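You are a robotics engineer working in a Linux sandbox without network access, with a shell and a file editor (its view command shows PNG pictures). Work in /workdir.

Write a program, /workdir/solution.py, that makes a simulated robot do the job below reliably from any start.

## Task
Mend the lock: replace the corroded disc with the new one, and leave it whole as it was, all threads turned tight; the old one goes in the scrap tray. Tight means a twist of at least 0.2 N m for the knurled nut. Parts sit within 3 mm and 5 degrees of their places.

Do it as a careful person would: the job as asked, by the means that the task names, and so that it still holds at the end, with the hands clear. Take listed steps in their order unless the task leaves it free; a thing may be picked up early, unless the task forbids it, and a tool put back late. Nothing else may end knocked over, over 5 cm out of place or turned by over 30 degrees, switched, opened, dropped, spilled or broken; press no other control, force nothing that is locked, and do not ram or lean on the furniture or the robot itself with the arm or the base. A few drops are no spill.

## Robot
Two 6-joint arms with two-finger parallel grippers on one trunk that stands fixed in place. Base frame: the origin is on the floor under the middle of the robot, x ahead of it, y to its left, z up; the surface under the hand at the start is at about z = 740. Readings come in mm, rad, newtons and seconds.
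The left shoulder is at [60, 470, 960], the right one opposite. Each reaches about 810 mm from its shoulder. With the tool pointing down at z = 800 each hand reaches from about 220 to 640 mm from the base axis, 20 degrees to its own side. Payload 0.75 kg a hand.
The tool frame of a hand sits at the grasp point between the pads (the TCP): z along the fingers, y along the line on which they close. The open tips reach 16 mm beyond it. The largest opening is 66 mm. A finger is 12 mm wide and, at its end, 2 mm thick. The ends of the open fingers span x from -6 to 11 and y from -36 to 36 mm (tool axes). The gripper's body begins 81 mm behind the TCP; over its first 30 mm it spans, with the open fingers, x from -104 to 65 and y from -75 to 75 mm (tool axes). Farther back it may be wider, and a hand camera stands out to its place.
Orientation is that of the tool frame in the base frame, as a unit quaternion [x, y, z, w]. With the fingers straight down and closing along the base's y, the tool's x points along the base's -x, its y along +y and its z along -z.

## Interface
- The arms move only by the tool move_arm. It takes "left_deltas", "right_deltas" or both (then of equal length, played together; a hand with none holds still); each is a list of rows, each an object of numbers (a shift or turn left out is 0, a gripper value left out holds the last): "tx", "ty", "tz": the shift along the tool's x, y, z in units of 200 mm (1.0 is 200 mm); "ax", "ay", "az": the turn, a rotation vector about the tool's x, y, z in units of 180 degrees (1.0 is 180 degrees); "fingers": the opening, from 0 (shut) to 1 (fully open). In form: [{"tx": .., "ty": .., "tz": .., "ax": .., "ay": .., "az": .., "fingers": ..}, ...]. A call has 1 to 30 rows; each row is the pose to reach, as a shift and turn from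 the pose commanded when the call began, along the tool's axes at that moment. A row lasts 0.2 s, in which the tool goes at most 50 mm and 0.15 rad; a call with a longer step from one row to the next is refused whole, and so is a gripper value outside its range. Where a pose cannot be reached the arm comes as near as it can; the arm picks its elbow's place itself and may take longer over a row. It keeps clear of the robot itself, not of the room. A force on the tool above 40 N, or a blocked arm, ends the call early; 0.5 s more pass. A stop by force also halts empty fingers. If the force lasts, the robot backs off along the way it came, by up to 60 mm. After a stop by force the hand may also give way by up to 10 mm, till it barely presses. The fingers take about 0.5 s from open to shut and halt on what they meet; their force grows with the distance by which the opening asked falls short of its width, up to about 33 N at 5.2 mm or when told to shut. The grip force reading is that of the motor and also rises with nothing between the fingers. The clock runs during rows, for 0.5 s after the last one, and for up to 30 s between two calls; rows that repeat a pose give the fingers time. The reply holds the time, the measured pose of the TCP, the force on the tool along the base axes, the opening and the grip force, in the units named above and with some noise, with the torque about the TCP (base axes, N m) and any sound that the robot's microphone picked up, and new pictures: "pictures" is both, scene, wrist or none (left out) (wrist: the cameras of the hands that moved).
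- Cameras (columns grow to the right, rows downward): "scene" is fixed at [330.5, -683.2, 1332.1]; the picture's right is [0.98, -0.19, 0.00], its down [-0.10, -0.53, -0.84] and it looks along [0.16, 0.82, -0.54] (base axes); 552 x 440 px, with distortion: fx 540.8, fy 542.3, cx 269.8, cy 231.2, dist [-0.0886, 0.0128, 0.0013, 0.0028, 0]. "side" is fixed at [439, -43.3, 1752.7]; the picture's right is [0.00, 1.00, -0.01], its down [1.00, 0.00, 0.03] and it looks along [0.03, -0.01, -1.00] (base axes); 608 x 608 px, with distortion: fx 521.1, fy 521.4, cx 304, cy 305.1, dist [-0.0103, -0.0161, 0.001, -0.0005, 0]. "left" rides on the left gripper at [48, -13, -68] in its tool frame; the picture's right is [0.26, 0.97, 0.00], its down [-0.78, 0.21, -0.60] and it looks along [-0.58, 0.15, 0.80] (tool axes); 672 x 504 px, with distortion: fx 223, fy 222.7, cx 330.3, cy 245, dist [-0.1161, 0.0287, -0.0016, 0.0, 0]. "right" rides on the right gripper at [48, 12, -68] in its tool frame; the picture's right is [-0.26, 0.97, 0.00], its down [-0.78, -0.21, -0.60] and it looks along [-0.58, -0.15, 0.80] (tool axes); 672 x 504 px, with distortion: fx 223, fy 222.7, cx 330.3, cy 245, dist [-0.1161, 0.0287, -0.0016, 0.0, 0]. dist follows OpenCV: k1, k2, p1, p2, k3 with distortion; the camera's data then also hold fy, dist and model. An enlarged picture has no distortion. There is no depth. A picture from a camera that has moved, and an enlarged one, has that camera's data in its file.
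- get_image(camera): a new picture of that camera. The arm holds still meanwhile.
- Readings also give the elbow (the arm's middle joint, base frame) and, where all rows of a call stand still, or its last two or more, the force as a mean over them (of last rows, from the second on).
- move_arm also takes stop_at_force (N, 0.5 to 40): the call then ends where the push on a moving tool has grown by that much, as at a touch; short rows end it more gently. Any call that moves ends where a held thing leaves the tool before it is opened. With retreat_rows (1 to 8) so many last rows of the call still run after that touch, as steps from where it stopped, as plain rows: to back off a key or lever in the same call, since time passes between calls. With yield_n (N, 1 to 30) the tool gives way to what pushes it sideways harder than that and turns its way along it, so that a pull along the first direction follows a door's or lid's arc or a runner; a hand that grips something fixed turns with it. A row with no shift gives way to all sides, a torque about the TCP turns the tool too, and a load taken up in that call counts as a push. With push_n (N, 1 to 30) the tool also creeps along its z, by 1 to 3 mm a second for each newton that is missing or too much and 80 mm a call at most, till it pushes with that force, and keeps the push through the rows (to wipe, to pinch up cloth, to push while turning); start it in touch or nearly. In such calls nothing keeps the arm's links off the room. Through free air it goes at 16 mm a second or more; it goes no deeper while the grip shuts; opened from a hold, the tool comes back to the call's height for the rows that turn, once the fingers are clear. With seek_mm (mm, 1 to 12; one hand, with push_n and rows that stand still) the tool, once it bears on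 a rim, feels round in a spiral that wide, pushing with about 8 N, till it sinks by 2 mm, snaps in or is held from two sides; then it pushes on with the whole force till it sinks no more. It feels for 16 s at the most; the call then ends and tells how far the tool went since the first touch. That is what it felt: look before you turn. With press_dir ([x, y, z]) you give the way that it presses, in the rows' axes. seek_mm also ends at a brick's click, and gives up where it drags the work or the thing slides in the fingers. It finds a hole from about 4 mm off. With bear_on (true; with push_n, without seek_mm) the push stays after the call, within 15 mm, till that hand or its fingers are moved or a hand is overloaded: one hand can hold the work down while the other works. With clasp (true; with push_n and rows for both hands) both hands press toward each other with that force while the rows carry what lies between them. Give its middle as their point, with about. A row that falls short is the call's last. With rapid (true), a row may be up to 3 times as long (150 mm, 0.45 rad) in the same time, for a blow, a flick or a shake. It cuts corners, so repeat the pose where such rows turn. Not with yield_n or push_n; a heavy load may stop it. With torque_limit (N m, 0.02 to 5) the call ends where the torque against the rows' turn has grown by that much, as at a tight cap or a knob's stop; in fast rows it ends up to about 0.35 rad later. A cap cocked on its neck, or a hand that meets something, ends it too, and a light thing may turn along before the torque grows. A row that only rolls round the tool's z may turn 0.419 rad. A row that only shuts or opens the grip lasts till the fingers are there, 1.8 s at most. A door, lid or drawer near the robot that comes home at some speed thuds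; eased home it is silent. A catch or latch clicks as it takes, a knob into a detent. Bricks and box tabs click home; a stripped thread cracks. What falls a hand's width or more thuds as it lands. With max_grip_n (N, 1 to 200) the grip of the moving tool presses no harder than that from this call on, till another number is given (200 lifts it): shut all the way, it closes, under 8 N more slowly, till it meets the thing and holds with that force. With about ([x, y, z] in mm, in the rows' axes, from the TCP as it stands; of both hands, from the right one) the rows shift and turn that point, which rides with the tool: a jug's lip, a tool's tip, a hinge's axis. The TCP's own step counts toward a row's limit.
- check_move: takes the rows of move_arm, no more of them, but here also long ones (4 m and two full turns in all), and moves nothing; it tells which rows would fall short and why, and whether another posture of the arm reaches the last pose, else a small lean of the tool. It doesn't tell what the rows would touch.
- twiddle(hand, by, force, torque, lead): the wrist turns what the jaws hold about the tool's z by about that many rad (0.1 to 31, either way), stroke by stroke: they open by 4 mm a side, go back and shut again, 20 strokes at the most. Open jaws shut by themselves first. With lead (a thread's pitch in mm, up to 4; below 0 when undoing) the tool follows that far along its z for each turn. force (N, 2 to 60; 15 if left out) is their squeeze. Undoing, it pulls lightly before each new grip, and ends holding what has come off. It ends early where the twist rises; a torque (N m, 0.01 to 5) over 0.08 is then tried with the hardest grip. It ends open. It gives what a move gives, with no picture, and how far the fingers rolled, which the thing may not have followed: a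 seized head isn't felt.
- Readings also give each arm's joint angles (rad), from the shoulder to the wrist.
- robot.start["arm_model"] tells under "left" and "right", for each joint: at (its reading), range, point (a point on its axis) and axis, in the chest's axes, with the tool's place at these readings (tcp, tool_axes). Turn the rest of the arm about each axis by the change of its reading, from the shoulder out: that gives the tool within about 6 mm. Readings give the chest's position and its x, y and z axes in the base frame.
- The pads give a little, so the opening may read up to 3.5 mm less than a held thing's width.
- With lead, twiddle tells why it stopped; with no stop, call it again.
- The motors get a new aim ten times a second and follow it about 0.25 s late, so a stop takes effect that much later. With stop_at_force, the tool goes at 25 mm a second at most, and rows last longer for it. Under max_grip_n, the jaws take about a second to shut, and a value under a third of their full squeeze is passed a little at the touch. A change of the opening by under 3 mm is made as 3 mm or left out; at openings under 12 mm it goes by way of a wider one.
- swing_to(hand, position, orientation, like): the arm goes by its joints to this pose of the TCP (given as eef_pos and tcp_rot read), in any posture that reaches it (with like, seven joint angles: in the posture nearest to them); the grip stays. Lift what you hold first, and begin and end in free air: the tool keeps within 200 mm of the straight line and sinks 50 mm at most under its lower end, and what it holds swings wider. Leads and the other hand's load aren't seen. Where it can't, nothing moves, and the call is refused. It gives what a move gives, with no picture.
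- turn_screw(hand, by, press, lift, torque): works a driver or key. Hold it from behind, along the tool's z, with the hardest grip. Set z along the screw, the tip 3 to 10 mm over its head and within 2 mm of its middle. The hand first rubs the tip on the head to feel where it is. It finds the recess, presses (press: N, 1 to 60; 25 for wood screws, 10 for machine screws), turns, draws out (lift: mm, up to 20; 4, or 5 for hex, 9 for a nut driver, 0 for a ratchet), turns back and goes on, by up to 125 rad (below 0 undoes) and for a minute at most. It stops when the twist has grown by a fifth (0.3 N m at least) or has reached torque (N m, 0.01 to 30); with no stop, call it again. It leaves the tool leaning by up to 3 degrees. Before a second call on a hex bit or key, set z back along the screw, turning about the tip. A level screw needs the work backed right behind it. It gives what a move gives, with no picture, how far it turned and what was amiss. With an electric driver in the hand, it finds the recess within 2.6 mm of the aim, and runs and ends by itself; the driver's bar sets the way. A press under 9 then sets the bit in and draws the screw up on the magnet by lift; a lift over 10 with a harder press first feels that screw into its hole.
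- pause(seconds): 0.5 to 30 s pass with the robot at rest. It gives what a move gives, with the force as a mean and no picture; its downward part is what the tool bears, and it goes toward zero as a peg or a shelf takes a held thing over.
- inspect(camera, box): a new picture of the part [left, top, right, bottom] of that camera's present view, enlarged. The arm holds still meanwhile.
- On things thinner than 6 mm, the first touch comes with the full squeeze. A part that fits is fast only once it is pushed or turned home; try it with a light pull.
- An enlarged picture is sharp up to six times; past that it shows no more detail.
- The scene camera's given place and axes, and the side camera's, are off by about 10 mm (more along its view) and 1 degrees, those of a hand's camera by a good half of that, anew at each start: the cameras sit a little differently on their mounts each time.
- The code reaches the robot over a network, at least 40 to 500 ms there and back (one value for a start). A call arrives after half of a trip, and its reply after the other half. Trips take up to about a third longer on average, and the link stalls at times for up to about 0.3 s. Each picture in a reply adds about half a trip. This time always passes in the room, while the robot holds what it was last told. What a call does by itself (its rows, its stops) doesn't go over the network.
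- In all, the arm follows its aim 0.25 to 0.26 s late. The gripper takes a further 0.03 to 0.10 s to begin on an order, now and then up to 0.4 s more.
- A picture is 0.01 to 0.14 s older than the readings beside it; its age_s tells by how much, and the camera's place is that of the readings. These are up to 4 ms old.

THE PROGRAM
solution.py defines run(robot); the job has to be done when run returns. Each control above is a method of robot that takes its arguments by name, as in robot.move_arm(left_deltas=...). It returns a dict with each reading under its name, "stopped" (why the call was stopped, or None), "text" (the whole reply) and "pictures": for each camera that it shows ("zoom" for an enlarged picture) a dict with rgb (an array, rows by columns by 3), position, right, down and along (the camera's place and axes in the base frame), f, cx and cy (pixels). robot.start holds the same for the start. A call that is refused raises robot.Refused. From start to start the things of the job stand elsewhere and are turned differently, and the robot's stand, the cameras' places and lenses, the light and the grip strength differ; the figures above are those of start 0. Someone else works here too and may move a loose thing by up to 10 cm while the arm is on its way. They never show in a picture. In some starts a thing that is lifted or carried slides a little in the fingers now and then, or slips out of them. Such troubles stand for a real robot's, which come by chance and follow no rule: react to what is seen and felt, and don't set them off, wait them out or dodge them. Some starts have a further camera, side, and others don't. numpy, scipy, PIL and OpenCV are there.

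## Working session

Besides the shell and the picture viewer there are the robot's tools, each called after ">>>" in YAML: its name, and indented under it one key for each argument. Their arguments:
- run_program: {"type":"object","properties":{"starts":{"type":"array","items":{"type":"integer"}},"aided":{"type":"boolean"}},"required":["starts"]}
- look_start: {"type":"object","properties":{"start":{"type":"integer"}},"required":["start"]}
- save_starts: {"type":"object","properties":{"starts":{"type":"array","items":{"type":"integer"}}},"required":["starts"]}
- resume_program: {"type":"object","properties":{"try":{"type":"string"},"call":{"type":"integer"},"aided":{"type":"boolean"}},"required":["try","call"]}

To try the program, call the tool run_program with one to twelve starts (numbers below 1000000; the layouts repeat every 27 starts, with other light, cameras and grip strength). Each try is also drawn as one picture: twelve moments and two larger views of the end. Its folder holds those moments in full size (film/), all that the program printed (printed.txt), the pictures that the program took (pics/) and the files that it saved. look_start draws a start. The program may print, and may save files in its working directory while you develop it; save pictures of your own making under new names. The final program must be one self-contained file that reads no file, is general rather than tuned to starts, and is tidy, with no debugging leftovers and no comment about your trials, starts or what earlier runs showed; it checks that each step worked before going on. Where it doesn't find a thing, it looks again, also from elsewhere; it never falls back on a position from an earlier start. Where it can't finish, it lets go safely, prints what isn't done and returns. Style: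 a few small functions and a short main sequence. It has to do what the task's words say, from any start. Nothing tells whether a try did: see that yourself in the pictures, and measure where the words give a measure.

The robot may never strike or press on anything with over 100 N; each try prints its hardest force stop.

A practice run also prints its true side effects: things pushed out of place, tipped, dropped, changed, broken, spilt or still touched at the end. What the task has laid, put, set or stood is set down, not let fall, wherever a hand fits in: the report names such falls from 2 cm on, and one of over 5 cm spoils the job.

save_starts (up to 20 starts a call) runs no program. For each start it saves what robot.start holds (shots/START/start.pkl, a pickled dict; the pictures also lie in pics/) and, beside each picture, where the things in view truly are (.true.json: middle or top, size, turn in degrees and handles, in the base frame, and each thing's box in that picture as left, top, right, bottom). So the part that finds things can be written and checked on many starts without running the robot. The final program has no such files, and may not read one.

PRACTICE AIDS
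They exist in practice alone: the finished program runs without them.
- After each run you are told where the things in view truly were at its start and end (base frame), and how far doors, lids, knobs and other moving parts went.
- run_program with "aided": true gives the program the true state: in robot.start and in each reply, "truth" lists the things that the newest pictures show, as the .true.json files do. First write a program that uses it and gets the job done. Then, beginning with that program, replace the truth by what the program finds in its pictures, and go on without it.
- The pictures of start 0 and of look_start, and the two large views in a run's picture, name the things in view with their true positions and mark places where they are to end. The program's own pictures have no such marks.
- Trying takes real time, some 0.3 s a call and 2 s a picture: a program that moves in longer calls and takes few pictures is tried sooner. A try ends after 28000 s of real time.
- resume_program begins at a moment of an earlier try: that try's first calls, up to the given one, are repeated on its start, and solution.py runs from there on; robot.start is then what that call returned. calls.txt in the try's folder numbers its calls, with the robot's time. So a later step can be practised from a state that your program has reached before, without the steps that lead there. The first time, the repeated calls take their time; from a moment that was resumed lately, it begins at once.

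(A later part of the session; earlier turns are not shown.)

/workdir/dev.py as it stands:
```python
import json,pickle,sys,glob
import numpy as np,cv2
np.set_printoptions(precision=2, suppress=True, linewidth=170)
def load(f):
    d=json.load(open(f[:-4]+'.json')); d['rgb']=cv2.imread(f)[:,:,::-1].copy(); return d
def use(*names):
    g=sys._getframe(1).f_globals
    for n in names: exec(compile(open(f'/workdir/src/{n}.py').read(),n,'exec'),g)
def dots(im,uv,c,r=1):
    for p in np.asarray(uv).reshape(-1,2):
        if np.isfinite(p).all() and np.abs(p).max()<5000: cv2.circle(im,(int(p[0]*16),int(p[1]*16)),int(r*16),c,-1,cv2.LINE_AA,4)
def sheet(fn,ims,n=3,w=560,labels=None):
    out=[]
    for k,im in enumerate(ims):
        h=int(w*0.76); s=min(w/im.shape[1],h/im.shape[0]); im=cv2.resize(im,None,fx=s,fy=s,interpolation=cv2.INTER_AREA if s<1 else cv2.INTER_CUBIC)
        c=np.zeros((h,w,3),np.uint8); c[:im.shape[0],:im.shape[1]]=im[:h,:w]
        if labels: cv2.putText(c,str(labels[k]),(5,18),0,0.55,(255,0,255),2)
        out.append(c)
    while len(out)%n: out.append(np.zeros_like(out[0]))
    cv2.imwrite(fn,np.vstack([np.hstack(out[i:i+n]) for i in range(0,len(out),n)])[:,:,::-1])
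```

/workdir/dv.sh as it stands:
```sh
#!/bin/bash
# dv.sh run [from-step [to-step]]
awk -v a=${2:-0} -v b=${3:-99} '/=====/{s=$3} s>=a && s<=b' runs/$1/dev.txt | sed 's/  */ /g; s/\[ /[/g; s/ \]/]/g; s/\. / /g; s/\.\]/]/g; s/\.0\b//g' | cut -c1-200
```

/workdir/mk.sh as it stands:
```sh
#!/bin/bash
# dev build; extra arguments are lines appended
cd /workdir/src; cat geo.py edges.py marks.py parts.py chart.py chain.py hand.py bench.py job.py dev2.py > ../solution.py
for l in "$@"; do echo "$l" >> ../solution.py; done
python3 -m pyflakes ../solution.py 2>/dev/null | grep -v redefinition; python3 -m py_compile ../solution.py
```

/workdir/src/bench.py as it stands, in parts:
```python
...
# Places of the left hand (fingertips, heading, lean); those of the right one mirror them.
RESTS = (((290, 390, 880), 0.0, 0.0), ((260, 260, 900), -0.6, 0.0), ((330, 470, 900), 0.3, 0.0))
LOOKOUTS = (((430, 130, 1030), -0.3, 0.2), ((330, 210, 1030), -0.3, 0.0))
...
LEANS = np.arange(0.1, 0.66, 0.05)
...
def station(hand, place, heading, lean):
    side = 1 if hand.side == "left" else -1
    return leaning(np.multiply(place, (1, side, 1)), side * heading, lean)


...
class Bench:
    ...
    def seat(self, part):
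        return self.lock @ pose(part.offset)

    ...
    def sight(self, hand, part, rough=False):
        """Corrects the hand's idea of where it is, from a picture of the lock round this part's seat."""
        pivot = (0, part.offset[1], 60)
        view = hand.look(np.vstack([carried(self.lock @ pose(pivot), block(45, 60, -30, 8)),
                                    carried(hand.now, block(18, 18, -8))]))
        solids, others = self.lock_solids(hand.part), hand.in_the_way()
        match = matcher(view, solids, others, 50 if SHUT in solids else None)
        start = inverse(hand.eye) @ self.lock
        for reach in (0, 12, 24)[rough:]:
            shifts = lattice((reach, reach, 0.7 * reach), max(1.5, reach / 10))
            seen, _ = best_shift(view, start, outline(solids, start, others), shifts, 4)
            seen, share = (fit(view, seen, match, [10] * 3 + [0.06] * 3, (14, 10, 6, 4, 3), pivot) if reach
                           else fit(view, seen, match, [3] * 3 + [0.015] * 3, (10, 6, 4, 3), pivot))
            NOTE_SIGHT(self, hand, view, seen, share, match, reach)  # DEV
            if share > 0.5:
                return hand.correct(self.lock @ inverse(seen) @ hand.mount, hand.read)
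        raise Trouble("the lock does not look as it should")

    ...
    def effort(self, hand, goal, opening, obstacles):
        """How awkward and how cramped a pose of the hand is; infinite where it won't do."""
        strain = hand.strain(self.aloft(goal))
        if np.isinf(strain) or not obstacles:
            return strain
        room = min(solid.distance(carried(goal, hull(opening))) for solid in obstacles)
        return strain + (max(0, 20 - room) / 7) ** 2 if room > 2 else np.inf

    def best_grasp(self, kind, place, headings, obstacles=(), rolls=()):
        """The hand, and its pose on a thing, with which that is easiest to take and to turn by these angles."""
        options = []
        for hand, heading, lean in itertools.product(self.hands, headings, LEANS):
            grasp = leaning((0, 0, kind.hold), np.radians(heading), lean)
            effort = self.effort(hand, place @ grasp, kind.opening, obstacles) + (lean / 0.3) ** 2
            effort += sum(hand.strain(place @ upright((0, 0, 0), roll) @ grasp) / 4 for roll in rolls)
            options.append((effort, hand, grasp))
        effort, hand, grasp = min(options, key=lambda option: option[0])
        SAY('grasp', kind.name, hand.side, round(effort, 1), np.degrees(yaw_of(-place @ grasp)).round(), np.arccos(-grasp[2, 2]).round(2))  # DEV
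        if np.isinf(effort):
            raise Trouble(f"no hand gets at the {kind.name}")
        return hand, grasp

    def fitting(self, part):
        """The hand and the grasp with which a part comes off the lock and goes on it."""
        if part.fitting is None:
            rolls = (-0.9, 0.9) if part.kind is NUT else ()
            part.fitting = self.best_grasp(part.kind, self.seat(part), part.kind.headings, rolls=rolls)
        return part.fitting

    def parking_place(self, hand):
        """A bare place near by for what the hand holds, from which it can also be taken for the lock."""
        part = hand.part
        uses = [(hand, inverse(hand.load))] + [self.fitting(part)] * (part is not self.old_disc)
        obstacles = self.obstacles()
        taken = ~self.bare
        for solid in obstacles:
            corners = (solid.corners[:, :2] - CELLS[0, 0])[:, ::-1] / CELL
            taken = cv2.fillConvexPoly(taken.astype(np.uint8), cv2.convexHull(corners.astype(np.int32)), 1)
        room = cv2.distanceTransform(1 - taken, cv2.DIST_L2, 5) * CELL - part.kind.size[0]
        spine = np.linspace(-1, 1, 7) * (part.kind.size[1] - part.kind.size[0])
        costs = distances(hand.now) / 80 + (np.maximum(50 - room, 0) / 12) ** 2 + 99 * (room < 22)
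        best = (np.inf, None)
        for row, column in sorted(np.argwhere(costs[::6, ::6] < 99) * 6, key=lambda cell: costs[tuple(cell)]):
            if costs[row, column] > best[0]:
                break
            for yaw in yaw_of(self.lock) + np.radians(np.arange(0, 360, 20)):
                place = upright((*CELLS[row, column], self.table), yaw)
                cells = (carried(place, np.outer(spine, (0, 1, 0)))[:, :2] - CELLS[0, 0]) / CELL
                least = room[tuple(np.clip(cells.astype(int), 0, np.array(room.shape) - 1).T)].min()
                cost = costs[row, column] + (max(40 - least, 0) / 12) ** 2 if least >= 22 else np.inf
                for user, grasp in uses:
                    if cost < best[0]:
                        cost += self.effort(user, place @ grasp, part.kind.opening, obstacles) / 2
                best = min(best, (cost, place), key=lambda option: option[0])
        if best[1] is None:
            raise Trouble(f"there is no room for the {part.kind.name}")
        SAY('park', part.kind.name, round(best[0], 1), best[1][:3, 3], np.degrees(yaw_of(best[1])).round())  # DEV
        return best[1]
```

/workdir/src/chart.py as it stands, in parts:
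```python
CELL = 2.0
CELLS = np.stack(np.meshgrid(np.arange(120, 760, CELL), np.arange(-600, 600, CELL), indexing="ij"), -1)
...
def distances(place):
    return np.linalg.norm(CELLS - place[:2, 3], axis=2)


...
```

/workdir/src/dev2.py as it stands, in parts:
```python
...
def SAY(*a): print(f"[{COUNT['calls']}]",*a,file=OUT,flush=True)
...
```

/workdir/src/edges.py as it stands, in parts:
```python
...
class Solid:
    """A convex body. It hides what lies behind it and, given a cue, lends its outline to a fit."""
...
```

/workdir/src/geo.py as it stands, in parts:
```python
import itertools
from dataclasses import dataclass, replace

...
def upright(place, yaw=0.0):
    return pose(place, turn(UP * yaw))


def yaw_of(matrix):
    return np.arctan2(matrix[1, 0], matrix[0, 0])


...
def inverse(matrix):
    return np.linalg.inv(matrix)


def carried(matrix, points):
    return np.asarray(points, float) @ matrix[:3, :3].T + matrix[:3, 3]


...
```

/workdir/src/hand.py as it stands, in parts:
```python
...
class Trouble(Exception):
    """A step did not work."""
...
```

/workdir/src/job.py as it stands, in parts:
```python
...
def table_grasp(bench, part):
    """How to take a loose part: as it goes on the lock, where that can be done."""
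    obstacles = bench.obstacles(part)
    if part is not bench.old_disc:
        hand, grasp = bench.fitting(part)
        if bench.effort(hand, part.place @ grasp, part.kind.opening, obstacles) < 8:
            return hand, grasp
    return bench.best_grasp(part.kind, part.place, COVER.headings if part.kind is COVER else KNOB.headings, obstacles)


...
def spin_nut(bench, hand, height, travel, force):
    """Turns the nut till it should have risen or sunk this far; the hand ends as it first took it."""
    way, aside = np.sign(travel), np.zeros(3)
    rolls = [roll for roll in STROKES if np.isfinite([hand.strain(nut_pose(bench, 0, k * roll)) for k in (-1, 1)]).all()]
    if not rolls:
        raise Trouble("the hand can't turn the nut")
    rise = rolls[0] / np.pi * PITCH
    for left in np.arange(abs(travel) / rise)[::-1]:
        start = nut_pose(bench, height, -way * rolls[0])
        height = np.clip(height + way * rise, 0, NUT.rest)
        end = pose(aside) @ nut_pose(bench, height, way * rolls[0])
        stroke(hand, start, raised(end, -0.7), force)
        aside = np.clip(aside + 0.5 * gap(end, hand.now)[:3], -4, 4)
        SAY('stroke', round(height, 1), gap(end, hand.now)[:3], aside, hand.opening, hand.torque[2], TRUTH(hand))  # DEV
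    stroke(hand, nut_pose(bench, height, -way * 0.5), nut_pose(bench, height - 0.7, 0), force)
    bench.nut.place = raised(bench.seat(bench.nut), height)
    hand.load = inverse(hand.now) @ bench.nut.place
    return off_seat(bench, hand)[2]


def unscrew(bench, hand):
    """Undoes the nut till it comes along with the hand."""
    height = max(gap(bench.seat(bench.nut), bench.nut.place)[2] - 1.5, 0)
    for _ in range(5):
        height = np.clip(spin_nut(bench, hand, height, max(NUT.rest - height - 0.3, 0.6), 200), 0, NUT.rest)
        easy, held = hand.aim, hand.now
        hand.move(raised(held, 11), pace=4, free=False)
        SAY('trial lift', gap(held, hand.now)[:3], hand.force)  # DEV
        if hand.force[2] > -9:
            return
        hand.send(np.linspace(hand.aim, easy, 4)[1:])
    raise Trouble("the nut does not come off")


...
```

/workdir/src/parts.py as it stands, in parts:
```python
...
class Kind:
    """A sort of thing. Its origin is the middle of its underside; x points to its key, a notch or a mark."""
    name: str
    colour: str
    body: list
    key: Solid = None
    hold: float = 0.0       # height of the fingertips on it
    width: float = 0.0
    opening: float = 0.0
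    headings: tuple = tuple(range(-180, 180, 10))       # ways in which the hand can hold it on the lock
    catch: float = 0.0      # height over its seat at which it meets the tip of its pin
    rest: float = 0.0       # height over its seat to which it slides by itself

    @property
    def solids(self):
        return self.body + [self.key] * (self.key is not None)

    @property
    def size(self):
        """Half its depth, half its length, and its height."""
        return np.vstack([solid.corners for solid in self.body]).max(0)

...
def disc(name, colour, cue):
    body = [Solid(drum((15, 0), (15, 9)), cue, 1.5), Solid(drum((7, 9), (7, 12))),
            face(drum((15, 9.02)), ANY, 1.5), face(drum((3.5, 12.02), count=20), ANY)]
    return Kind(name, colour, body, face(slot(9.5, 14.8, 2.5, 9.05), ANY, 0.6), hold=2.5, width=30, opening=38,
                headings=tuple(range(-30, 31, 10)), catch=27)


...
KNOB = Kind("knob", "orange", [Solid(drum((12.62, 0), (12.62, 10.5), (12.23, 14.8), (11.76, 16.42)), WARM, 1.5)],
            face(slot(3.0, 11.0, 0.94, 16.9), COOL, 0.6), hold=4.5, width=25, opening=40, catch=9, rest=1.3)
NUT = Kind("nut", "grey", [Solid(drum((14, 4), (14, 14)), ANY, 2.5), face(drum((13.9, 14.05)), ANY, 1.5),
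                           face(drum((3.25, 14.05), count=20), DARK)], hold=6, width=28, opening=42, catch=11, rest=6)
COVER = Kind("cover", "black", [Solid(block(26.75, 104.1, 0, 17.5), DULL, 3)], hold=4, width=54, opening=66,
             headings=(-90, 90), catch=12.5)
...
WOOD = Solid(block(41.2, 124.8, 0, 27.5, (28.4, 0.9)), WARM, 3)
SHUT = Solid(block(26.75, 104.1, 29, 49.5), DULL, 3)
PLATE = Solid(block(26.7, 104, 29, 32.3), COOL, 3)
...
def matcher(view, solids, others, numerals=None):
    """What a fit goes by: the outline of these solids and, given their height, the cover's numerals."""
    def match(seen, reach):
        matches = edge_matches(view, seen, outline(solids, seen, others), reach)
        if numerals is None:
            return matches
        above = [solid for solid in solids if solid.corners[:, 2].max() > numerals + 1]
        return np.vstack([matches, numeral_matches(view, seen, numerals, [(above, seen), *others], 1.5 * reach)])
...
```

```bash
cd /workdir; cat an23.py; echo ------; cat an24.py; ls runs | tail -20; ./dv.sh 027_start201 7 10
```

```text
from dev import *
import re,os,time
use('geo','edges','marks','parts','chart','chain','hand','bench')
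np.set_printoptions(precision=1)
KINDS={k.name:k for k in (DISC,NEW_DISC,OLD_DISC,KNOB,NUT,COVER,TRAY)}
def sights(run):
    log={e['call']:e for e in pickle.load(open(f'runs/{run}/log.pkl','rb')) if e['kind']=='look'}
    F=dict(zip(log,[f for f in sorted(glob.glob(f'runs/{run}/pics/*.png'),key=lambda f:int(os.path.basename(f).split('_')[0])) if '/000_' not in f]))
    S=pickle.load(open(f'runs/{run}/states.pkl','rb')); step=0; seen=set(); out=[]
    for l in open(f'runs/{run}/dev.txt'):
        w=l.split()
        if w[1]=='=====': step=int(w[2])
        if w[1]=='sight' and w[0] not in seen:
            seen.add(w[0]); c=int(w[0][1:-1]); e=log[c]; s=S[step]
            b=Bench.__new__(Bench); T=[Thing(KINDS[d['kind']]) for d in s['things']]
            for t,d in zip(T,s['things']): t.offset,t.fitted=d['offset'],d['fitted']
            b.knobs,b.discs,(b.nut,b.cover,b.new_disc,b.tray)=T[:3],T[3:6],T[6:]
            part={2:T[0],3:T[1],4:T[2],5:T[6],6:T[7],7:T[4],8:T[4],9:T[8],10:T[7],11:T[6],12:T[0],13:T[1],14:T[2]}[step]
            others=fingers_in_view(e['mount'],e['opening'])
            if e['part']: others=others+[([part.kind.bulk(3)],e['mount']@e['load'])]
            elif step>=9: part.fitted=True
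            out.append(dict(run=run,call=c,step=step,rough=w[3]!='0',share=float(w[4]),e=e,solids=b.lock_solids(part if e['part'] else None),others=others,pivot=(0,part.offset[1],60),start=e['mount']@inverse(e['now'])@s['lock'],f=F[c]))
    return out
def tips(s,seen): return (inverse(seen)@s['e']['mount'])[:3,3]
if __name__=='__main__':
    ims=[]; rng=np.random.default_rng(0); L=[]
    for run in sorted(glob.glob('runs/027_*')):
        for s in sights(run[5:]):
            if s['step']==9 and s['call']>340 or (s['run'].endswith('205') and s['call']>166): continue
            v=View(load(s['f'])); m=matcher(v,s['solids'],s['others'],50 if SHUT in s['solids'] else None); best=(0,None)
            for k in range(7):
                st=s['start'] if k==0 else (best[1] if k>3 else s['start'])@pose(s['pivot'])@nudge(rng.normal(size=6)*([1,1,1.5,.012,.012,.008]))@pose(np.negative(s['pivot']))
                T,sh=fit(v,st,m,[10]*3+[0.06]*3,(20,14,10,6,4,3),s['pivot'])
                if sh>best[0]: best=(sh,T)
            s['ref']=best; L.append(s); print(s['run'][-3:],s['call'],s['step'],s['share'],round(best[0],2),flush=True)
    pickle.dump({(s['run'],s['call']):s['ref'] for s in L},open('v/ref027.pkl','wb'))
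------
from an23 import *
R=pickle.load(open('v/ref027.pkl','rb')); ims=[]; lab=[]
for run,c in (('205',162),('205',45),('202',71),('202',197),('206',204),('207',93)):
    s=[s for s in sights('027_start'+run) if s['call']==c][0]; v=View(load(s['f'])); sh,T0=R[(s['run'],c)]
    S=[Solid(WOOD.corners)]+s['solids'][1:]
    T,sh2=fit(v,s['start'],matcher(v,S,s['others'],50),[10]*3+[0.06]*3,(14,10,6,4,3,3),s['pivot'])
    M=matcher(v,s['solids'],s['others'],50); T3,sh3=fit(v,T,M,[10]*3+[0.06]*3,(4,3,3),s['pivot'])
    g=gap(inverse(T0)@s['e']['mount'],inverse(T)@s['e']['mount']); g3=gap(inverse(T0)@s['e']['mount'],inverse(T3)@s['e']['mount'])
    print(run,c,round(sh,2),'nowood',round(sh2,2),g[:3],np.degrees(g[3:]),'then all',round(sh3,2),g3[:3],np.degrees(g3[3:]))
    m=M(T,12); im=v.rgb.copy()
    uv=v.pixels(carried(T,m[:,:3])); ok=(m[:,7]>0)&(np.abs(misses(v,T,m))<1.5)
    dots(im,uv[ok],(0,255,0),1.2); dots(im,uv[~ok],(255,0,0),1.2); dots(im,m[~ok&(m[:,7]>0),3:5],(0,0,255),1.2); ims.append(im); lab.append(f'{run}:{c} f={v.focal[0]:.0f}')
sheet('v/a.png',ims,3,660,lab)
022_start201
023_start0
023_start1
023_start2
024_start0
025_start0
025_start1
025_start2
025_start3
025_start4
025_start5
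026_start3
027_start200
027_start201
027_start202
027_start203
027_start204
027_start205
027_start206
027_start207
[220] ===== 7 find the corroded disc t 486.5 real 556
[220] grasp disc left 0.5 -31 0.2
[223] sight l 12 0.88 [-3.2 1.6 -2.6] [-0.1 1 -1.6]
[224] greens [-0.2 0.3 -0.2]
[224] ===== 8 lay the corroded disc in the tray t None real 564
[226] sight l 12 0.82 [-0.5 0.1 -0.4] [-0.2 -0.5 0]
[228] sight l 0 0.75 [-0.1 -0.2 -0.3] [0.4 -0.5 0.5]
[229] examine corroded disc 0.92 0.57 [0 0.1 0] [0.2 -0.3 0.4] at [470.2 50.4 771.5] -0.8 T[467 49 779] z773 y-90 t0
[231] sight l 0 0.73 [0.4 -0 0.1] [-0.3 -0.1 -0]
[231] landed [-0.8 1.1 -1.2]
[235] load corroded disc 0.77 0.75 [1.5 -0.7 0.1] [-0.2 -0.4 -5.1] w 27
[237] pick out scrap tray 0.88 [380 270] was [384 274]
[238] load corroded disc 0.79 0.74 [-0 -0 -0] [-0 0 -0] w 27
[242] set down corroded disc [1.4 -0.6 1.1] [-0.7 0.8 9.2]
[247] pick out corroded disc 0.87 [382 268] was [381.4 269.4]
[247] ===== 9 put on the new disc t None real 615
[247] grasp new disc left 0.8 -31 0.25
[247] grasp new disc right 3 30 0.3
[250] pick out new disc 0.86 [562 -82] was [560 -82]
[252] examine new disc 0.86 0.73 [1.8 1.2 1.1] [-1.7 1.6 -112.1] at [563.8 -80.8 739.6] -112.1 T[564 -82 746] z740 y159 t0
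[252] grasp new disc right 2.7 38 0.35
[255] pick out new disc 0.86 [562 -82] was [563.8 -80.8]
[257] examine new disc 0.87 0.75 [1.8 0.9 1.5] [0.4 2 -0] at [563.8 -81.1 740] -112.2 T[564 -82 746] z740 y159 t0
[261] landed [1.7 2 0.7]
[265] load new disc 0.81 0.72 [2.5 2.1 0.8] [0.3 1.3 -1.1] w 27.8
[265] park new disc 5.5 [288 132 738.5] -61
[269] load new disc 0.73 0.73 [0 -0.1 0.1] [-0 -0.2 -0.4] w 27.5
[274] set down new disc [0.6 3.4 3.5] [-2.7 -8.2 7.6]
[281] pick out new disc 0.78 [288 134] was [288.6 135.4]
[283] examine new disc 0 1 [7.9 -4.8 6] [0 -0 0] at [295.9 129.2 744.5] -61.2 T[377 155 746] z740 y-151 t0
[286] pick out new disc 0.66 [384 156] was [288 134]
[288] pick out new disc 0.74 [378 160] was [384 156]
[290] examine new disc 0.91 0.75 [-2.1 -3.1 -0.7] [-0.8 0.1 -2.8] at [375.9 156.9 737.8] -64 T[377 155 746] z740 y-151 t0
[291] landed [0.5 -0.7 0.7]
[295] load new disc 0.81 0.65 [-0.1 -1.2 -0.2] [-0.9 0.3 0] w 27.8
[297] sight l 12 0.83 [0.1 -0.7 0.4] [0.7 1.4 -0.3]
[300] sight l 0 0.75 [-0.5 0.6 0.2] [-0.3 -0.8 0]
[301] load new disc 0.82 0.75 [-0 0 -0] [0 -0 -0.2] w 27.8
[301] off seat [-1.3 0.8 42.9] [-0.1 -0.9 -0.2] [3.6 -3.9 0.2] T[466 49 821] z815 y-90 t1
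[302] hover [-1.2 0.8 -1.8] [-4.7 5 0.1]
[314] sight l 0 0.67 [-0.6 0.5 -0] [-0.7 -0.5 -0.4]
[315] load new disc 0.8 0.58 [-0.5 0.4 0] [1.1 0.2 -18] w 27
[315] off seat [-0.3 -0.6 0.6] [-0.1 -0.2 -18.6] [-2.6 4.3 8.7] T[467 48 779] z773 y-97 t0
[319] sight l 0 0.76 [0.8 -0.1 -1.3] [0.6 -0.6 0.3]
[320] examine new disc 0.94 0.41 [0.4 -0.3 -0.4] [0 -0.8 24] at [470.6 50 771.1] 4.2 T[467 48 779] z773 y-97 t0
[320] CHECK new disc True [0.4 -0.3 -0.4] 5.4 False
[320] TROUBLE the new disc does not sit right
[325] sight l 12 0.83 [-0.4 0.6 1.4] [-0.8 0.4 -0.3]
[327] sight l 0 0.76 [0.2 -0.5 -1.1] [0.7 -0.4 0.3]
[328] examine new disc 0.94 0.34 [0.5 -0.2 -0.3] [0.5 -0.7 -50.2] at [470.7 50.1 771.2] -46 T[467 48 779] z773 y-97 t0
[330] sight l 0 0.77 [0.4 0.3 0.4] [-0.4 0.1 -0.2]
[331] landed [-0.6 1.4 -1.9]
[335] load new disc 0.83 0.74 [0.1 0 0.2] [0 -0.7 37.4] w 26.7
[335] park new disc 2.1 [576 180 738.5] -1
[338] load new disc 0.81 0.7 [-0 0 0.1] [0.1 -0 0.2] w 26.7
[341] set down new disc [-0.6 2.3 0.9] [-4.6 2.5 6.1]
[347] pick out new disc 0.76 [576 182] was [575.4 182.3]
[349] examine new disc 0.89 0.75 [-0.8 0.4 -0.1] [-0.2 -0.8 0] at [575.2 182.4 738.4] -1.2 T[574 182 746] z740 y-89 t0
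[350] landed [-1.5 -0 0]
[354] load new disc 0.83 0.71 [0.6 -0.3 -0.2] [-0.2 -0.6 -0.8] w 27.8
[356] sight l 12 0.77 [-0.2 -0.9 0.5] [0.6 1.2 0.2]
[359] sight l 0 0.75 [-0 0.1 -0.3] [-0 -0.3 0.1]
[360] load new disc 0.83 0.73 [-0 0 0] [0 -0 -0.2] w 27.8
[360] off seat [-0.7 0.1 42.3] [0.2 -0.3 -0.1] [1.6 -2.2 2.5] T[466 49 821] z815 y-90 t1
[361] hover [-1.3 0.6 -2.3] [-3.5 2.3 0.6]
[363] sight l 0 0.72 [-0.2 0.4 0.3] [-0 -0.1 0.1]
[364] load new disc 0.8 0.73 [0 0 0] [-0.2 -0.2 -0.1] w 27.5
[364] off seat [-1.8 0.9 27.2] [-0 -0.1 -0.1] [-2.9 2.2 5] T[465 50 806] z800 y-90 t0
[367] sight l 0 0.82 [0.2 -0.5 0.1] [0.2 0.8 -0.1]
[368] load new disc 0.81 0.73 [-0 0 0] [-0 0 -0.1] w 27.5
[368] off seat [1.1 -1.5 44.2] [0.1 0.7 -0.3] [1.5 -1.4 0.8] T[468 47 823] z817 y-91 t0
[369] hover [0.3 -0.6 1.5] [1.3 -1.4 1.4]
[381] sight l 0 0.68 [-0.3 0.8 -0.9] [0.4 -0.6 0.1]
[382] load new disc 0.81 0.6 [-0.2 0.2 0] [1.8 2 -17.2] w 26.7
[382] off seat [-0.4 -0.3 -0.3] [2 0.9 -17.4] [-1.3 2.4 8.3] T[467 48 779] z773 y-96 t1
[386] sight l 0 0.8 [0.4 -0.1 0.1] [-0.7 -0.7 0.2]
[387] examine new disc 0.95 0.35 [0.3 -0.2 -0.3] [0.1 -0.5 35.2] at [470.5 50.1 771.2] 16.6 T[467 48 779] z773 y-96 t0
[387] CHECK new disc True [0.3 -0.2 -0.3] 17.8 False
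[387] TROUBLE the new disc does not sit right
[391] sight l 12 0.83 [-0.6 0.4 0.6] [-0.7 0.3 -0.6]
[393] sight l 0 0.77 [0.5 -0.5 -0.3] [0.3 -0.2 0.3]
[394] examine new disc 0.95 0.41 [0.2 -0.2 -0.1] [-0 -0.5 -19] at [470.4 50.1 771.4] -2.4 T[467 48 779] z773 y-96 t0
[396] sight l 0 0.84 [0.5 0.2 -0.3] [0.3 -0.2 0.4]
[397] landed [-0.5 0.2 -0.4]
[401] load new disc 0.81 0.74 [0.4 -0.1 -0.1] [-0.1 -0.5 -4.3] w 26.7
[401] park new disc 2.1 [576 180 738.5] -1
[404] load new disc 0.8 0.71 [0 0 0] [0 -0.1 0.1] w 26.7
[408] set down new disc [-0.6 1.3 -0] [-3.9 2 5.9]
[414] pick out new disc 0.77 [576 182] was [575.4 181.3]
[416] examine new disc 0.89 0.75 [-1 -0.9 -0.3] [0.1 -0.6 -0.2] at [575 181.1 738.2] -1 T[573 181 746] z740 y-90 t0
[417] landed [0.5 1.5 -0.4]
[421] load new disc 0.84 0.7 [0.8 -0.5 0] [-0.1 -0.4 -1.7] w 27.5
[423] sight l 12 0.77 [-0.9 -0.6 0.6] [0.1 0.8 -0.4]
[426] sight l 0 0.75 [0.1 -0.1 -0.3] [0.1 0 0.1]
[427] load new disc 0.82 0.72 [0 -0 -0] [-0 -0 -0.2] w 27.5
[427] off seat [0.1 0.1 42.5] [0.4 0.1 0] [0.8 -1.7 1.8] T[467 49 821] z815 y-90 t0
[428] hover [0.5 -0.3 0.8] [1.3 -1.5 1.6]
[440] sight l 0 0.7 [-0.1 0.4 0.5] [-0.6 -0.6 -0.3]
[441] load new disc 0.8 0.56 [-0.1 0.1 0] [0.3 -0.2 -18.5] w 26.7
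[441] off seat [-0.1 -0.2 0.6] [-0.4 -0.6 -18.7] [-1 0.6 9.3] T[467 48 779] z773 y-96 t0
[445] sight l 0 0.77 [-0 -0 -0.7] [0.6 -0.4 0.2]
[446] examine new disc 0.94 0.37 [0.3 -0.1 -0.2] [0.2 -0.8 26] at [470.6 50.1 771.3] 6.1 T[468 48 779] z773 y-96 t0
[446] CHECK new disc True [0.3 -0.1 -0.2] 7.3 False
[446] TROUBLE the new disc does not sit right
[450] sight l 12 0.81 [0.2 0.4 0.7] [-0.5 0.6 -0.2]
[452] sight l 0 0.76 [-0.4 -0.3 -0.9] [0.5 -0.7 0.1]
[453] examine new disc 0.95 0.35 [0.3 -0.2 -0.2] [0.3 -0.8 0.6] at [470.5 50.1 771.3] 6.7 T[468 48 779] z773 y-96 t0
[455] sight l 0 0.78 [0.7 0.4 0.3] [-0.3 0.2 -0.2]
[458] sight l 0 0.77 [-0.2 -0.3 -0.1] [0.1 0.1 -0]
[458] landed [-1.2 -1 0.6]
[462] load new disc 0.83 0.75 [0.1 -0 0.3] [-0.3 -0.6 -15.4] w 26.7
[462] park new disc 2.1 [576 180 738.5] -1
[465] load new disc 0.82 0.74 [-0 0 0] [0.1 0 0] w 26.7
[469] set down new disc [0.4 1.5 0.3] [-4.2 1.7 6.7]
[475] pick out new disc 0.76 [576 182] was [576.4 181.5]
[477] examine new disc 0.88 0.75 [-0.4 -0.7 -0.4] [0 -0.6 0.1] at [575.6 181.3 738.1] -0.8 T[575 181 746] z740 y-89 t0
[478] landed [-0 1.5 -0.3]
[482] load new disc 0.83 0.7 [2.3 -1.2 0.4] [0.1 -0.6 -5.4] w 27
[484] sight l 12 0.79 [-1.1 0.2 0.1] [-0 -0.3 0.3]
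[487] sight l 0 0.69 [0.9 -0.6 -0] [0.2 0.6 0.1]
[488] load new disc 0.83 0.7 [-0 -0 0] [-0 0 -0.2] w 27
[488] off seat [0.5 -1.3 43.6] [0.3 0.7 0.1] [0 -1.5 0.6] T[468 47 822] z816 y-90 t1
[489] hover [0.3 -0.5 0.8] [1.3 -1.3 0.2]
[501] sight l 0 0.67 [-0.3 0.4 0.5] [-0.4 -0.2 -0.5]
[502] load new disc 0.8 0.56 [-0 0 0] [-0 -0.1 -8.1] w 27
[502] off seat [-0.5 -0.6 0.6] [-0.5 -0.2 -8.4] [-2.1 1.1 8.7] T[467 48 779] z773 y-90 t0
[506] sight l 0 0.79 [0.4 0.4 -1] [-0.1 -0.1 0.1]
[507] examine new disc 0.94 0.39 [0.3 -0.3 -0] [-0.5 -0.4 21.7] at [470.5 50 771.5] 12.1 T[467 48 779] z773 y-90 t0
[507] CHECK new disc True [0.3 -0.3 -0] 13.2 False
[507] TROUBLE the new disc does not sit right
[511] sight l 12 0.83 [-0.1 0.2 1.4] [0.1 0.7 -0]
[513] sight l 0 0.79 [0 -0.3 -1.2] [-0 -0.7 0.1]
[514] examine new disc 0.93 0.5 [0.2 -0.3 -0.1] [-0.2 -0.6 -13.6] at [470.5 50 771.4] -1.5 T[467 48 779] z773 y-90 t0
[516] sight l 0 0.82 [1 -0.1 -0.5] [0.6 -0.1 0.7]
[517] landed [-0.5 0.4 -1.3]
[521] load new disc 0.81 0.73 [0.8 -0.4 -0.6] [-0.1 -0.9 -4.1] w 27
[521] park new disc 2.1 [576 180 738.5] -1
[524] load new disc 0.81 0.73 [0 -0 0] [-0 -0 0] w 27
[528] set down new disc [0.7 0.6 -0.4] [-1.7 0.5 6.2]
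[534] pick out new disc 0.74 [576 182] was [576.7 180.6]
[536] examine new disc 0.89 0.75 [0.1 -1.1 -0.9] [0.3 -0.5 -0.2] at [576.1 180.9 737.6] -0.9 T[574 180 746] z740 y-90 t0
[537] landed [-0.5 0.2 -0.2]
[541] load new disc 0.82 0.72 [1.2 -0.6 -0] [0.3 -0.8 -0.4] w 27.8
[543] sight l 12 0.77 [-0.9 -0.6 1.2] [0 1 -0.5]
[546] sight l 0 0.76 [0 -0.1 0.1] [-0 -0.2 0.1]
[547] load new disc 0.83 0.72 [-0 0 0] [-0 0 -0.1] w 27.8
[547] off seat [-0.6 0 41.5] [-0 -0.3 0] [1.2 -1 2.1] T[467 49 820] z814 y-90 t1
[548] hover [-0.6 0.4 -0.7] [-0.7 -0.3 1.3]
[559] sight l 0 0.67 [0.2 0.6 -0.6] [0.4 0.1 0.1]
[560] load new disc 0.77 0.68 [0.6 -0.3 0.1] [0.5 0.5 -4.7] w 27
[560] off seat [0 0.6 -0.3] [0.9 0.5 -4.8] [-0.2 0.7 6.1] T[467 49 779] z773 y-95 t0
[564] sight l 0 0.76 [-0.4 -0.2 1.1] [-0.6 -0.4 -0]
[565] examine new disc 0.93 0.56 [-0.1 0.2 0.7] [0.2 -0.2 -0] at [470.1 50.5 772.2] -6 T[467 49 779] z773 y-95 t0
[565] CHECK new disc True [-0.1 0.2 0.7] -4.9 False
[565] TROUBLE the new disc does not sit right
[569] sight l 12 0.81 [-0.3 -0.4 0.1] [-0 0.3 -0.2]
[571] sight l 0 0.77 [0.1 0.2 -0.4] [-0 -0.3 0.1]
[572] examine new disc 0.94 0.6 [-0.2 0.2 0.7] [0.2 -0.2 -0.1] at [470 50.5 772.2] -6.1 T[467 49 779] z773 y-95 t0
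[574] sight l 0 0.76 [0 0.1 -0] [-0.4 0 -0.3]
[574] landed [-0.5 -0 0.3]
[578] load new disc 0.81 0.74 [0.2 -0 -0.3] [-0.5 0.1 -0.7] w 27
[578] park new disc 2.1 [576 180 738.5] -1
[581] load new disc 0.8 0.72 [0 0 -0] [0 -0 0] w 27
[586] set down new disc [1.4 2.1 0.8] [-5 2.8 7.2]
[592] pick out new disc 0.77 [578 182] was [577.4 182.1]
[594] examine new disc 0.9 0.75 [-1.3 0.1 0.5] [-0.3 -0.3 -0.4] at [576.7 182.1 739] -0.9 T[576 182 746] z740 y-89 t0
[595] landed [-1.5 -1.1 0.5]
[599] load new disc 0.81 0.72 [1.2 -0.5 0.2] [0.2 -0.7 -5] w 27
[601] sight l 12 0.79 [-0.9 0.4 -0.6] [0.2 -0.6 0.3]
[604] sight l 0 0.77 [1.1 -0.6 0.2] [0.3 0.9 0]
[605] load new disc 0.83 0.74 [-0 0 0] [-0 0 -0.2] w 27
[605] off seat [0.7 -0.1 42.2] [0.1 0.9 -0] [1.6 -2.5 1.8] T[468 49 821] z815 y-90 t1
[606] hover [0.6 0.5 -1.1] [1.7 -1 1.4]
[617] sight l 0 0.66 [-0.3 0.3 0.2] [-0.6 -0.5 -0.3]
[618] load new disc 0.79 0.57 [-0.1 0 0.1] [0.1 -0.1 -11.9] w 27
[618] off seat [-1 0.2 0.7] [-0.4 -0.3 -12.3] [0.2 -0.2 7] T[467 49 779] z773 y-90 t0
[622] sight l 0 0.79 [0.4 -0.2 -0.7] [0.6 0.2 0.7]
[623] examine new disc 0.94 0.43 [-0.3 0.2 0.3] [0.3 -0.3 20.7] at [470 50.4 771.8] 7.3 T[467 49 779] z773 y-90 t0
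[623] CHECK new disc True [-0.3 0.2 0.3] 8.5 False
[623] TROUBLE the new disc does not sit right
[627] END real 1323
```

```bash
cd /workdir; cat runs/027_*/dev.txt | python3 -c "
import sys,re,collections,numpy as np
D=collections.defaultdict(list)
for l in sys.stdin:
    m=re.match(r'\[\d+\]\s+(load|examine) ([a-z ]+) ([\d.]+) ([\d.-]+) ',l)
    if m: D[m[1],m[2]].append((float(m[3]),float(m[4])))
for k,v in sorted(D.items()):
    v=np.array(v); print(k,len(v),'share',np.percentile(v[:,0],[0,5,25,50,100]).round(2),'clear',np.percentile(v[:,1],[0,5,25,50,100]).round(2))
"; ./dv.sh 027_start200 8 10 | head -60
```

```text
('examine', 'corroded disc') 7 share [0.92 0.92 0.93 0.93 0.96] clear [0.41 0.42 0.46 0.53 0.65]
('examine', 'cover') 7 share [0.82 0.87 1.   1.   1.  ] clear [1. 1. 1. 1. 1.]
('examine', 'knob') 24 share [0.95 0.95 0.97 0.98 1.  ] clear [0.86 0.87 0.88 0.88 0.88]
('examine', 'new disc') 32 share [0.   0.87 0.89 0.93 0.95] clear [0.34 0.35 0.48 0.64 1.  ]
('examine', 'nut') 8 share [0.76 0.77 0.8  0.82 0.85] clear [1. 1. 1. 1. 1.]
('load', 'corroded disc') 14 share [0.77 0.77 0.78 0.81 0.86] clear [0.74 0.74 0.75 0.75 0.78]
('load', 'cover') 14 share [0.85 0.86 0.91 0.92 0.94] clear [1. 1. 1. 1. 1.]
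('load', 'knob') 48 share [0.72 0.78 0.86 0.91 0.98] clear [0.82 0.84 0.86 0.88 0.88]
('load', 'new disc') 38 share [0.73 0.79 0.81 0.82 0.9 ] clear [0.56 0.57 0.69 0.72 0.75]
('load', 'nut') 28 share [0.8  0.84 0.93 0.95 1.  ] clear [1. 1. 1. 1. 1.]
[218] ===== 8 lay the corroded disc in the tray t None real 491
[220] sight l 12 0.81 [0.7 -0.3 -0.3] [0 0.2 -0.1]
[222] sight l 0 0.77 [-0.1 -0.3 -0] [0.1 0.1 -0]
[223] examine corroded disc 0.93 0.41 [-0.1 0 0.4] [0.1 -0.3 15.2] at [467.8 49.1 772.7] 16.1 T[467 49 779] z773 y-90 t0
[225] sight l 0 0.83 [-0.1 -0.2 -0.2] [0 -0.1 0]
[226] landed [-0.3 -0.6 -0.9]
[230] load corroded disc 0.77 0.75 [0.4 -0.2 -0.7] [0 -0.2 -24.2] w 27
[232] pick out scrap tray 0.97 [432 288] was [430 292]
[233] load corroded disc 0.79 0.78 [-0 0 0] [-0 0.1 0.1] w 27
[237] set down corroded disc [1.4 -1.4 0.7] [-3 1.8 5.6]
[242] pick out corroded disc 0.88 [434 286] was [433.4 286.6]
[242] ===== 9 put on the new disc t None real 534
[242] grasp new disc left 0.5 -29 0.2
[242] grasp new disc right 0.1 40 0.1
[245] pick out new disc 0.72 [422 -192] was [422 -190]
[247] examine new disc 0.93 0.52 [0 -0.1 2.3] [0.9 0.3 -56.2] at [422 -192.1 741.7] -56.2 T[421 -192 746] z740 y-147 t0
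[247] grasp new disc right 0.1 34 0.1
[250] pick out new disc 0.74 [422 -192] was [422 -192.1]
[252] examine new disc 0.92 0.55 [-0.2 0.2 2.8] [1 -0.2 0] at [421.8 -191.8 742.2] -56.2 T[421 -192 746] z740 y-147 t0
[253] landed [-0 0.2 0.6]
[257] load new disc 0.9 0.64 [-0.9 -0.4 0.1] [1 -0 0.3] w 28.9
[257] TROUBLE there is no room for the new disc
[258] TROUBLE there is no room for the new disc
[259] TROUBLE there is no room for the new disc
[260] TROUBLE there is no room for the new disc
[261] TROUBLE there is no room for the new disc
[262] TROUBLE there is no room for the new disc
[263] TROUBLE there is no room for the new disc
[264] TROUBLE there is no room for the new disc
[265] TROUBLE there is no room for the new disc
[266] TROUBLE there is no room for the new disc
[267] TROUBLE there is no room for the new disc
[268] TROUBLE there is no room for the new disc
[268] END real 804
```

```bash
cd /workdir; python3 - <<'EOF'
import re
def sub(f,a,b,n=1):
    s=open(f).read(); assert s.count(a)>=1,(f,a); assert n!=1 or s.count(a)==1,(f,a,s.count(a)); open(f,'w').write(s.replace(a,b))
sub('src/geo.py','from dataclasses import dataclass, replace','from dataclasses import dataclass')
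sub('src/parts.py','''    headings: tuple = tuple(range(-180, 180, 10))       # ways in which the hand can hold it on the lock
''','''    headings: tuple = tuple(range(-180, 180, 10))       # ways in which it lies firmly in the fingers
    on_lock: tuple = ()     # those that suit on the lock, where not all do
''')
sub('src/parts.py','''hold=2.5, width=30, opening=38,
                headings=tuple(range(-30, 31, 10)), catch=27)''','''hold=3.5, width=30, opening=38,
                headings=tuple(np.arange(-157.5, 180, 45)), on_lock=(-67.5, 67.5), catch=27)''')
sub('src/bench.py','''self.best_grasp(part.kind, self.seat(part), part.kind.headings, rolls=rolls)''',
 '''self.best_grasp(part.kind, self.seat(part), part.kind.on_lock, rolls=rolls)''')
sub('src/bench.py','''    def best_grasp(self, kind, place, headings, obstacles=(), rolls=()):''','''    def best_grasp(self, kind, place, headings=(), obstacles=(), rolls=()):''')
sub('src/bench.py','''itertools.product(self.hands, headings, LEANS)''','''itertools.product(self.hands, headings or kind.headings, LEANS)''')
sub('src/job.py','''bench.best_grasp(part.kind, part.place, COVER.headings if part.kind is COVER else KNOB.headings, obstacles)''','''bench.best_grasp(part.kind, part.place, obstacles=obstacles)''')
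# sight without the wood's outline
sub('src/parts.py','''SHUT = Solid(''','''WOOD_BULK = Solid(WOOD.corners)
SHUT = Solid(''')
sub('src/bench.py','''        match = matcher(view, solids, others, 50 if SHUT in solids else None)''','''        match = matcher(view, [WOOD_BULK] + solids[1:], others, 50 if SHUT in solids else None)''')
# parking
s=open('src/bench.py').read(); i=s.index('    def parking_place(')
s=s[:i]+'''    def room_for(self, kind, obstacles):
        """For each cell: how much bare table would be left beside a thing there."""
        taken = (~self.bare).astype(np.uint8)
        for solid in obstacles:
            corners = (solid.corners[:, :2] - CELLS[0, 0])[:, ::-1] / CELL
            cv2.fillConvexPoly(taken, cv2.convexHull(corners.astype(np.int32)), 1)
        return cv2.distanceTransform(1 - taken, cv2.DIST_L2, 5) * CELL - kind.size[0]

    def best_place(self, kind, uses, near):
        """The roomiest place near by where a thing suits all these hands and grasps, or None."""
        obstacles = self.obstacles()
        room = self.room_for(kind, obstacles)
        spine = np.outer(np.linspace(-1, 1, 7), (0, kind.size[1] - kind.size[0], 0))
        costs = distances(near) / 60 + (np.maximum(50 - room, 0) / 12) ** 2 + 99 * (room < 22)
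        best = (np.inf, None)
        for cell in sorted(map(tuple, np.argwhere(costs[::6, ::6] < 99) * 6), key=costs.__getitem__):
            if costs[cell] > best[0]:
                break
            for yaw in yaw_of(self.lock) + np.radians(np.arange(0, 360, 20)):
                place = upright((*CELLS[cell], self.table), yaw)
                under = ((carried(place, spine)[:, :2] - CELLS[0, 0]) / CELL).astype(int)
                least = room[tuple(np.clip(under, 0, np.array(room.shape) - 1).T)].min()
                cost = costs[cell] + (max(40 - least, 0) / 12) ** 2 if least >= 22 else np.inf
                for hand, grasp in uses:
                    if cost < best[0]:
                        cost += self.effort(hand, place @ grasp, kind.opening, obstacles) / 2
                best = min(best, (cost, place), key=lambda option: option[0])
        SAY('park', kind.name, round(best[0], 1), best[1] is not None and (best[1][:3, 3], np.degrees(yaw_of(best[1])).round()))  # DEV
        return best[1]

    def parking_place(self, hand):
        """A bare place for what the hand holds, from which it can be taken for the lock if there is one."""
        held = (hand, inverse(hand.load))
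        later = held if hand.part is self.old_disc else self.fitting(hand.part)
        for uses in ([held, later], [held]):
            place = self.best_place(hand.part.kind, uses, station(later[0], HOME, 0, 0))
            if place is not None:
                return place
        raise Trouble(f"there is no room for the {hand.part.kind.name}")
'''
s=s.replace('''RESTS = (''','''HOME = (310, 240, 740)
RESTS = (''',1)
open('src/bench.py','w').write(s)
sub('src/job.py','for left in np.arange(abs(travel) / rise)[::-1]:','for _ in np.arange(abs(travel) / rise):')
sub('src/job.py','[:3], -4, 4)','[:3], -5, 5)')
sub('src/job.py','max(NUT.rest - height - 0.3, 0.6)','max(NUT.rest - height + 0.2, 0.6)')
EOF
./mk.sh
```

```text
(no output)
```

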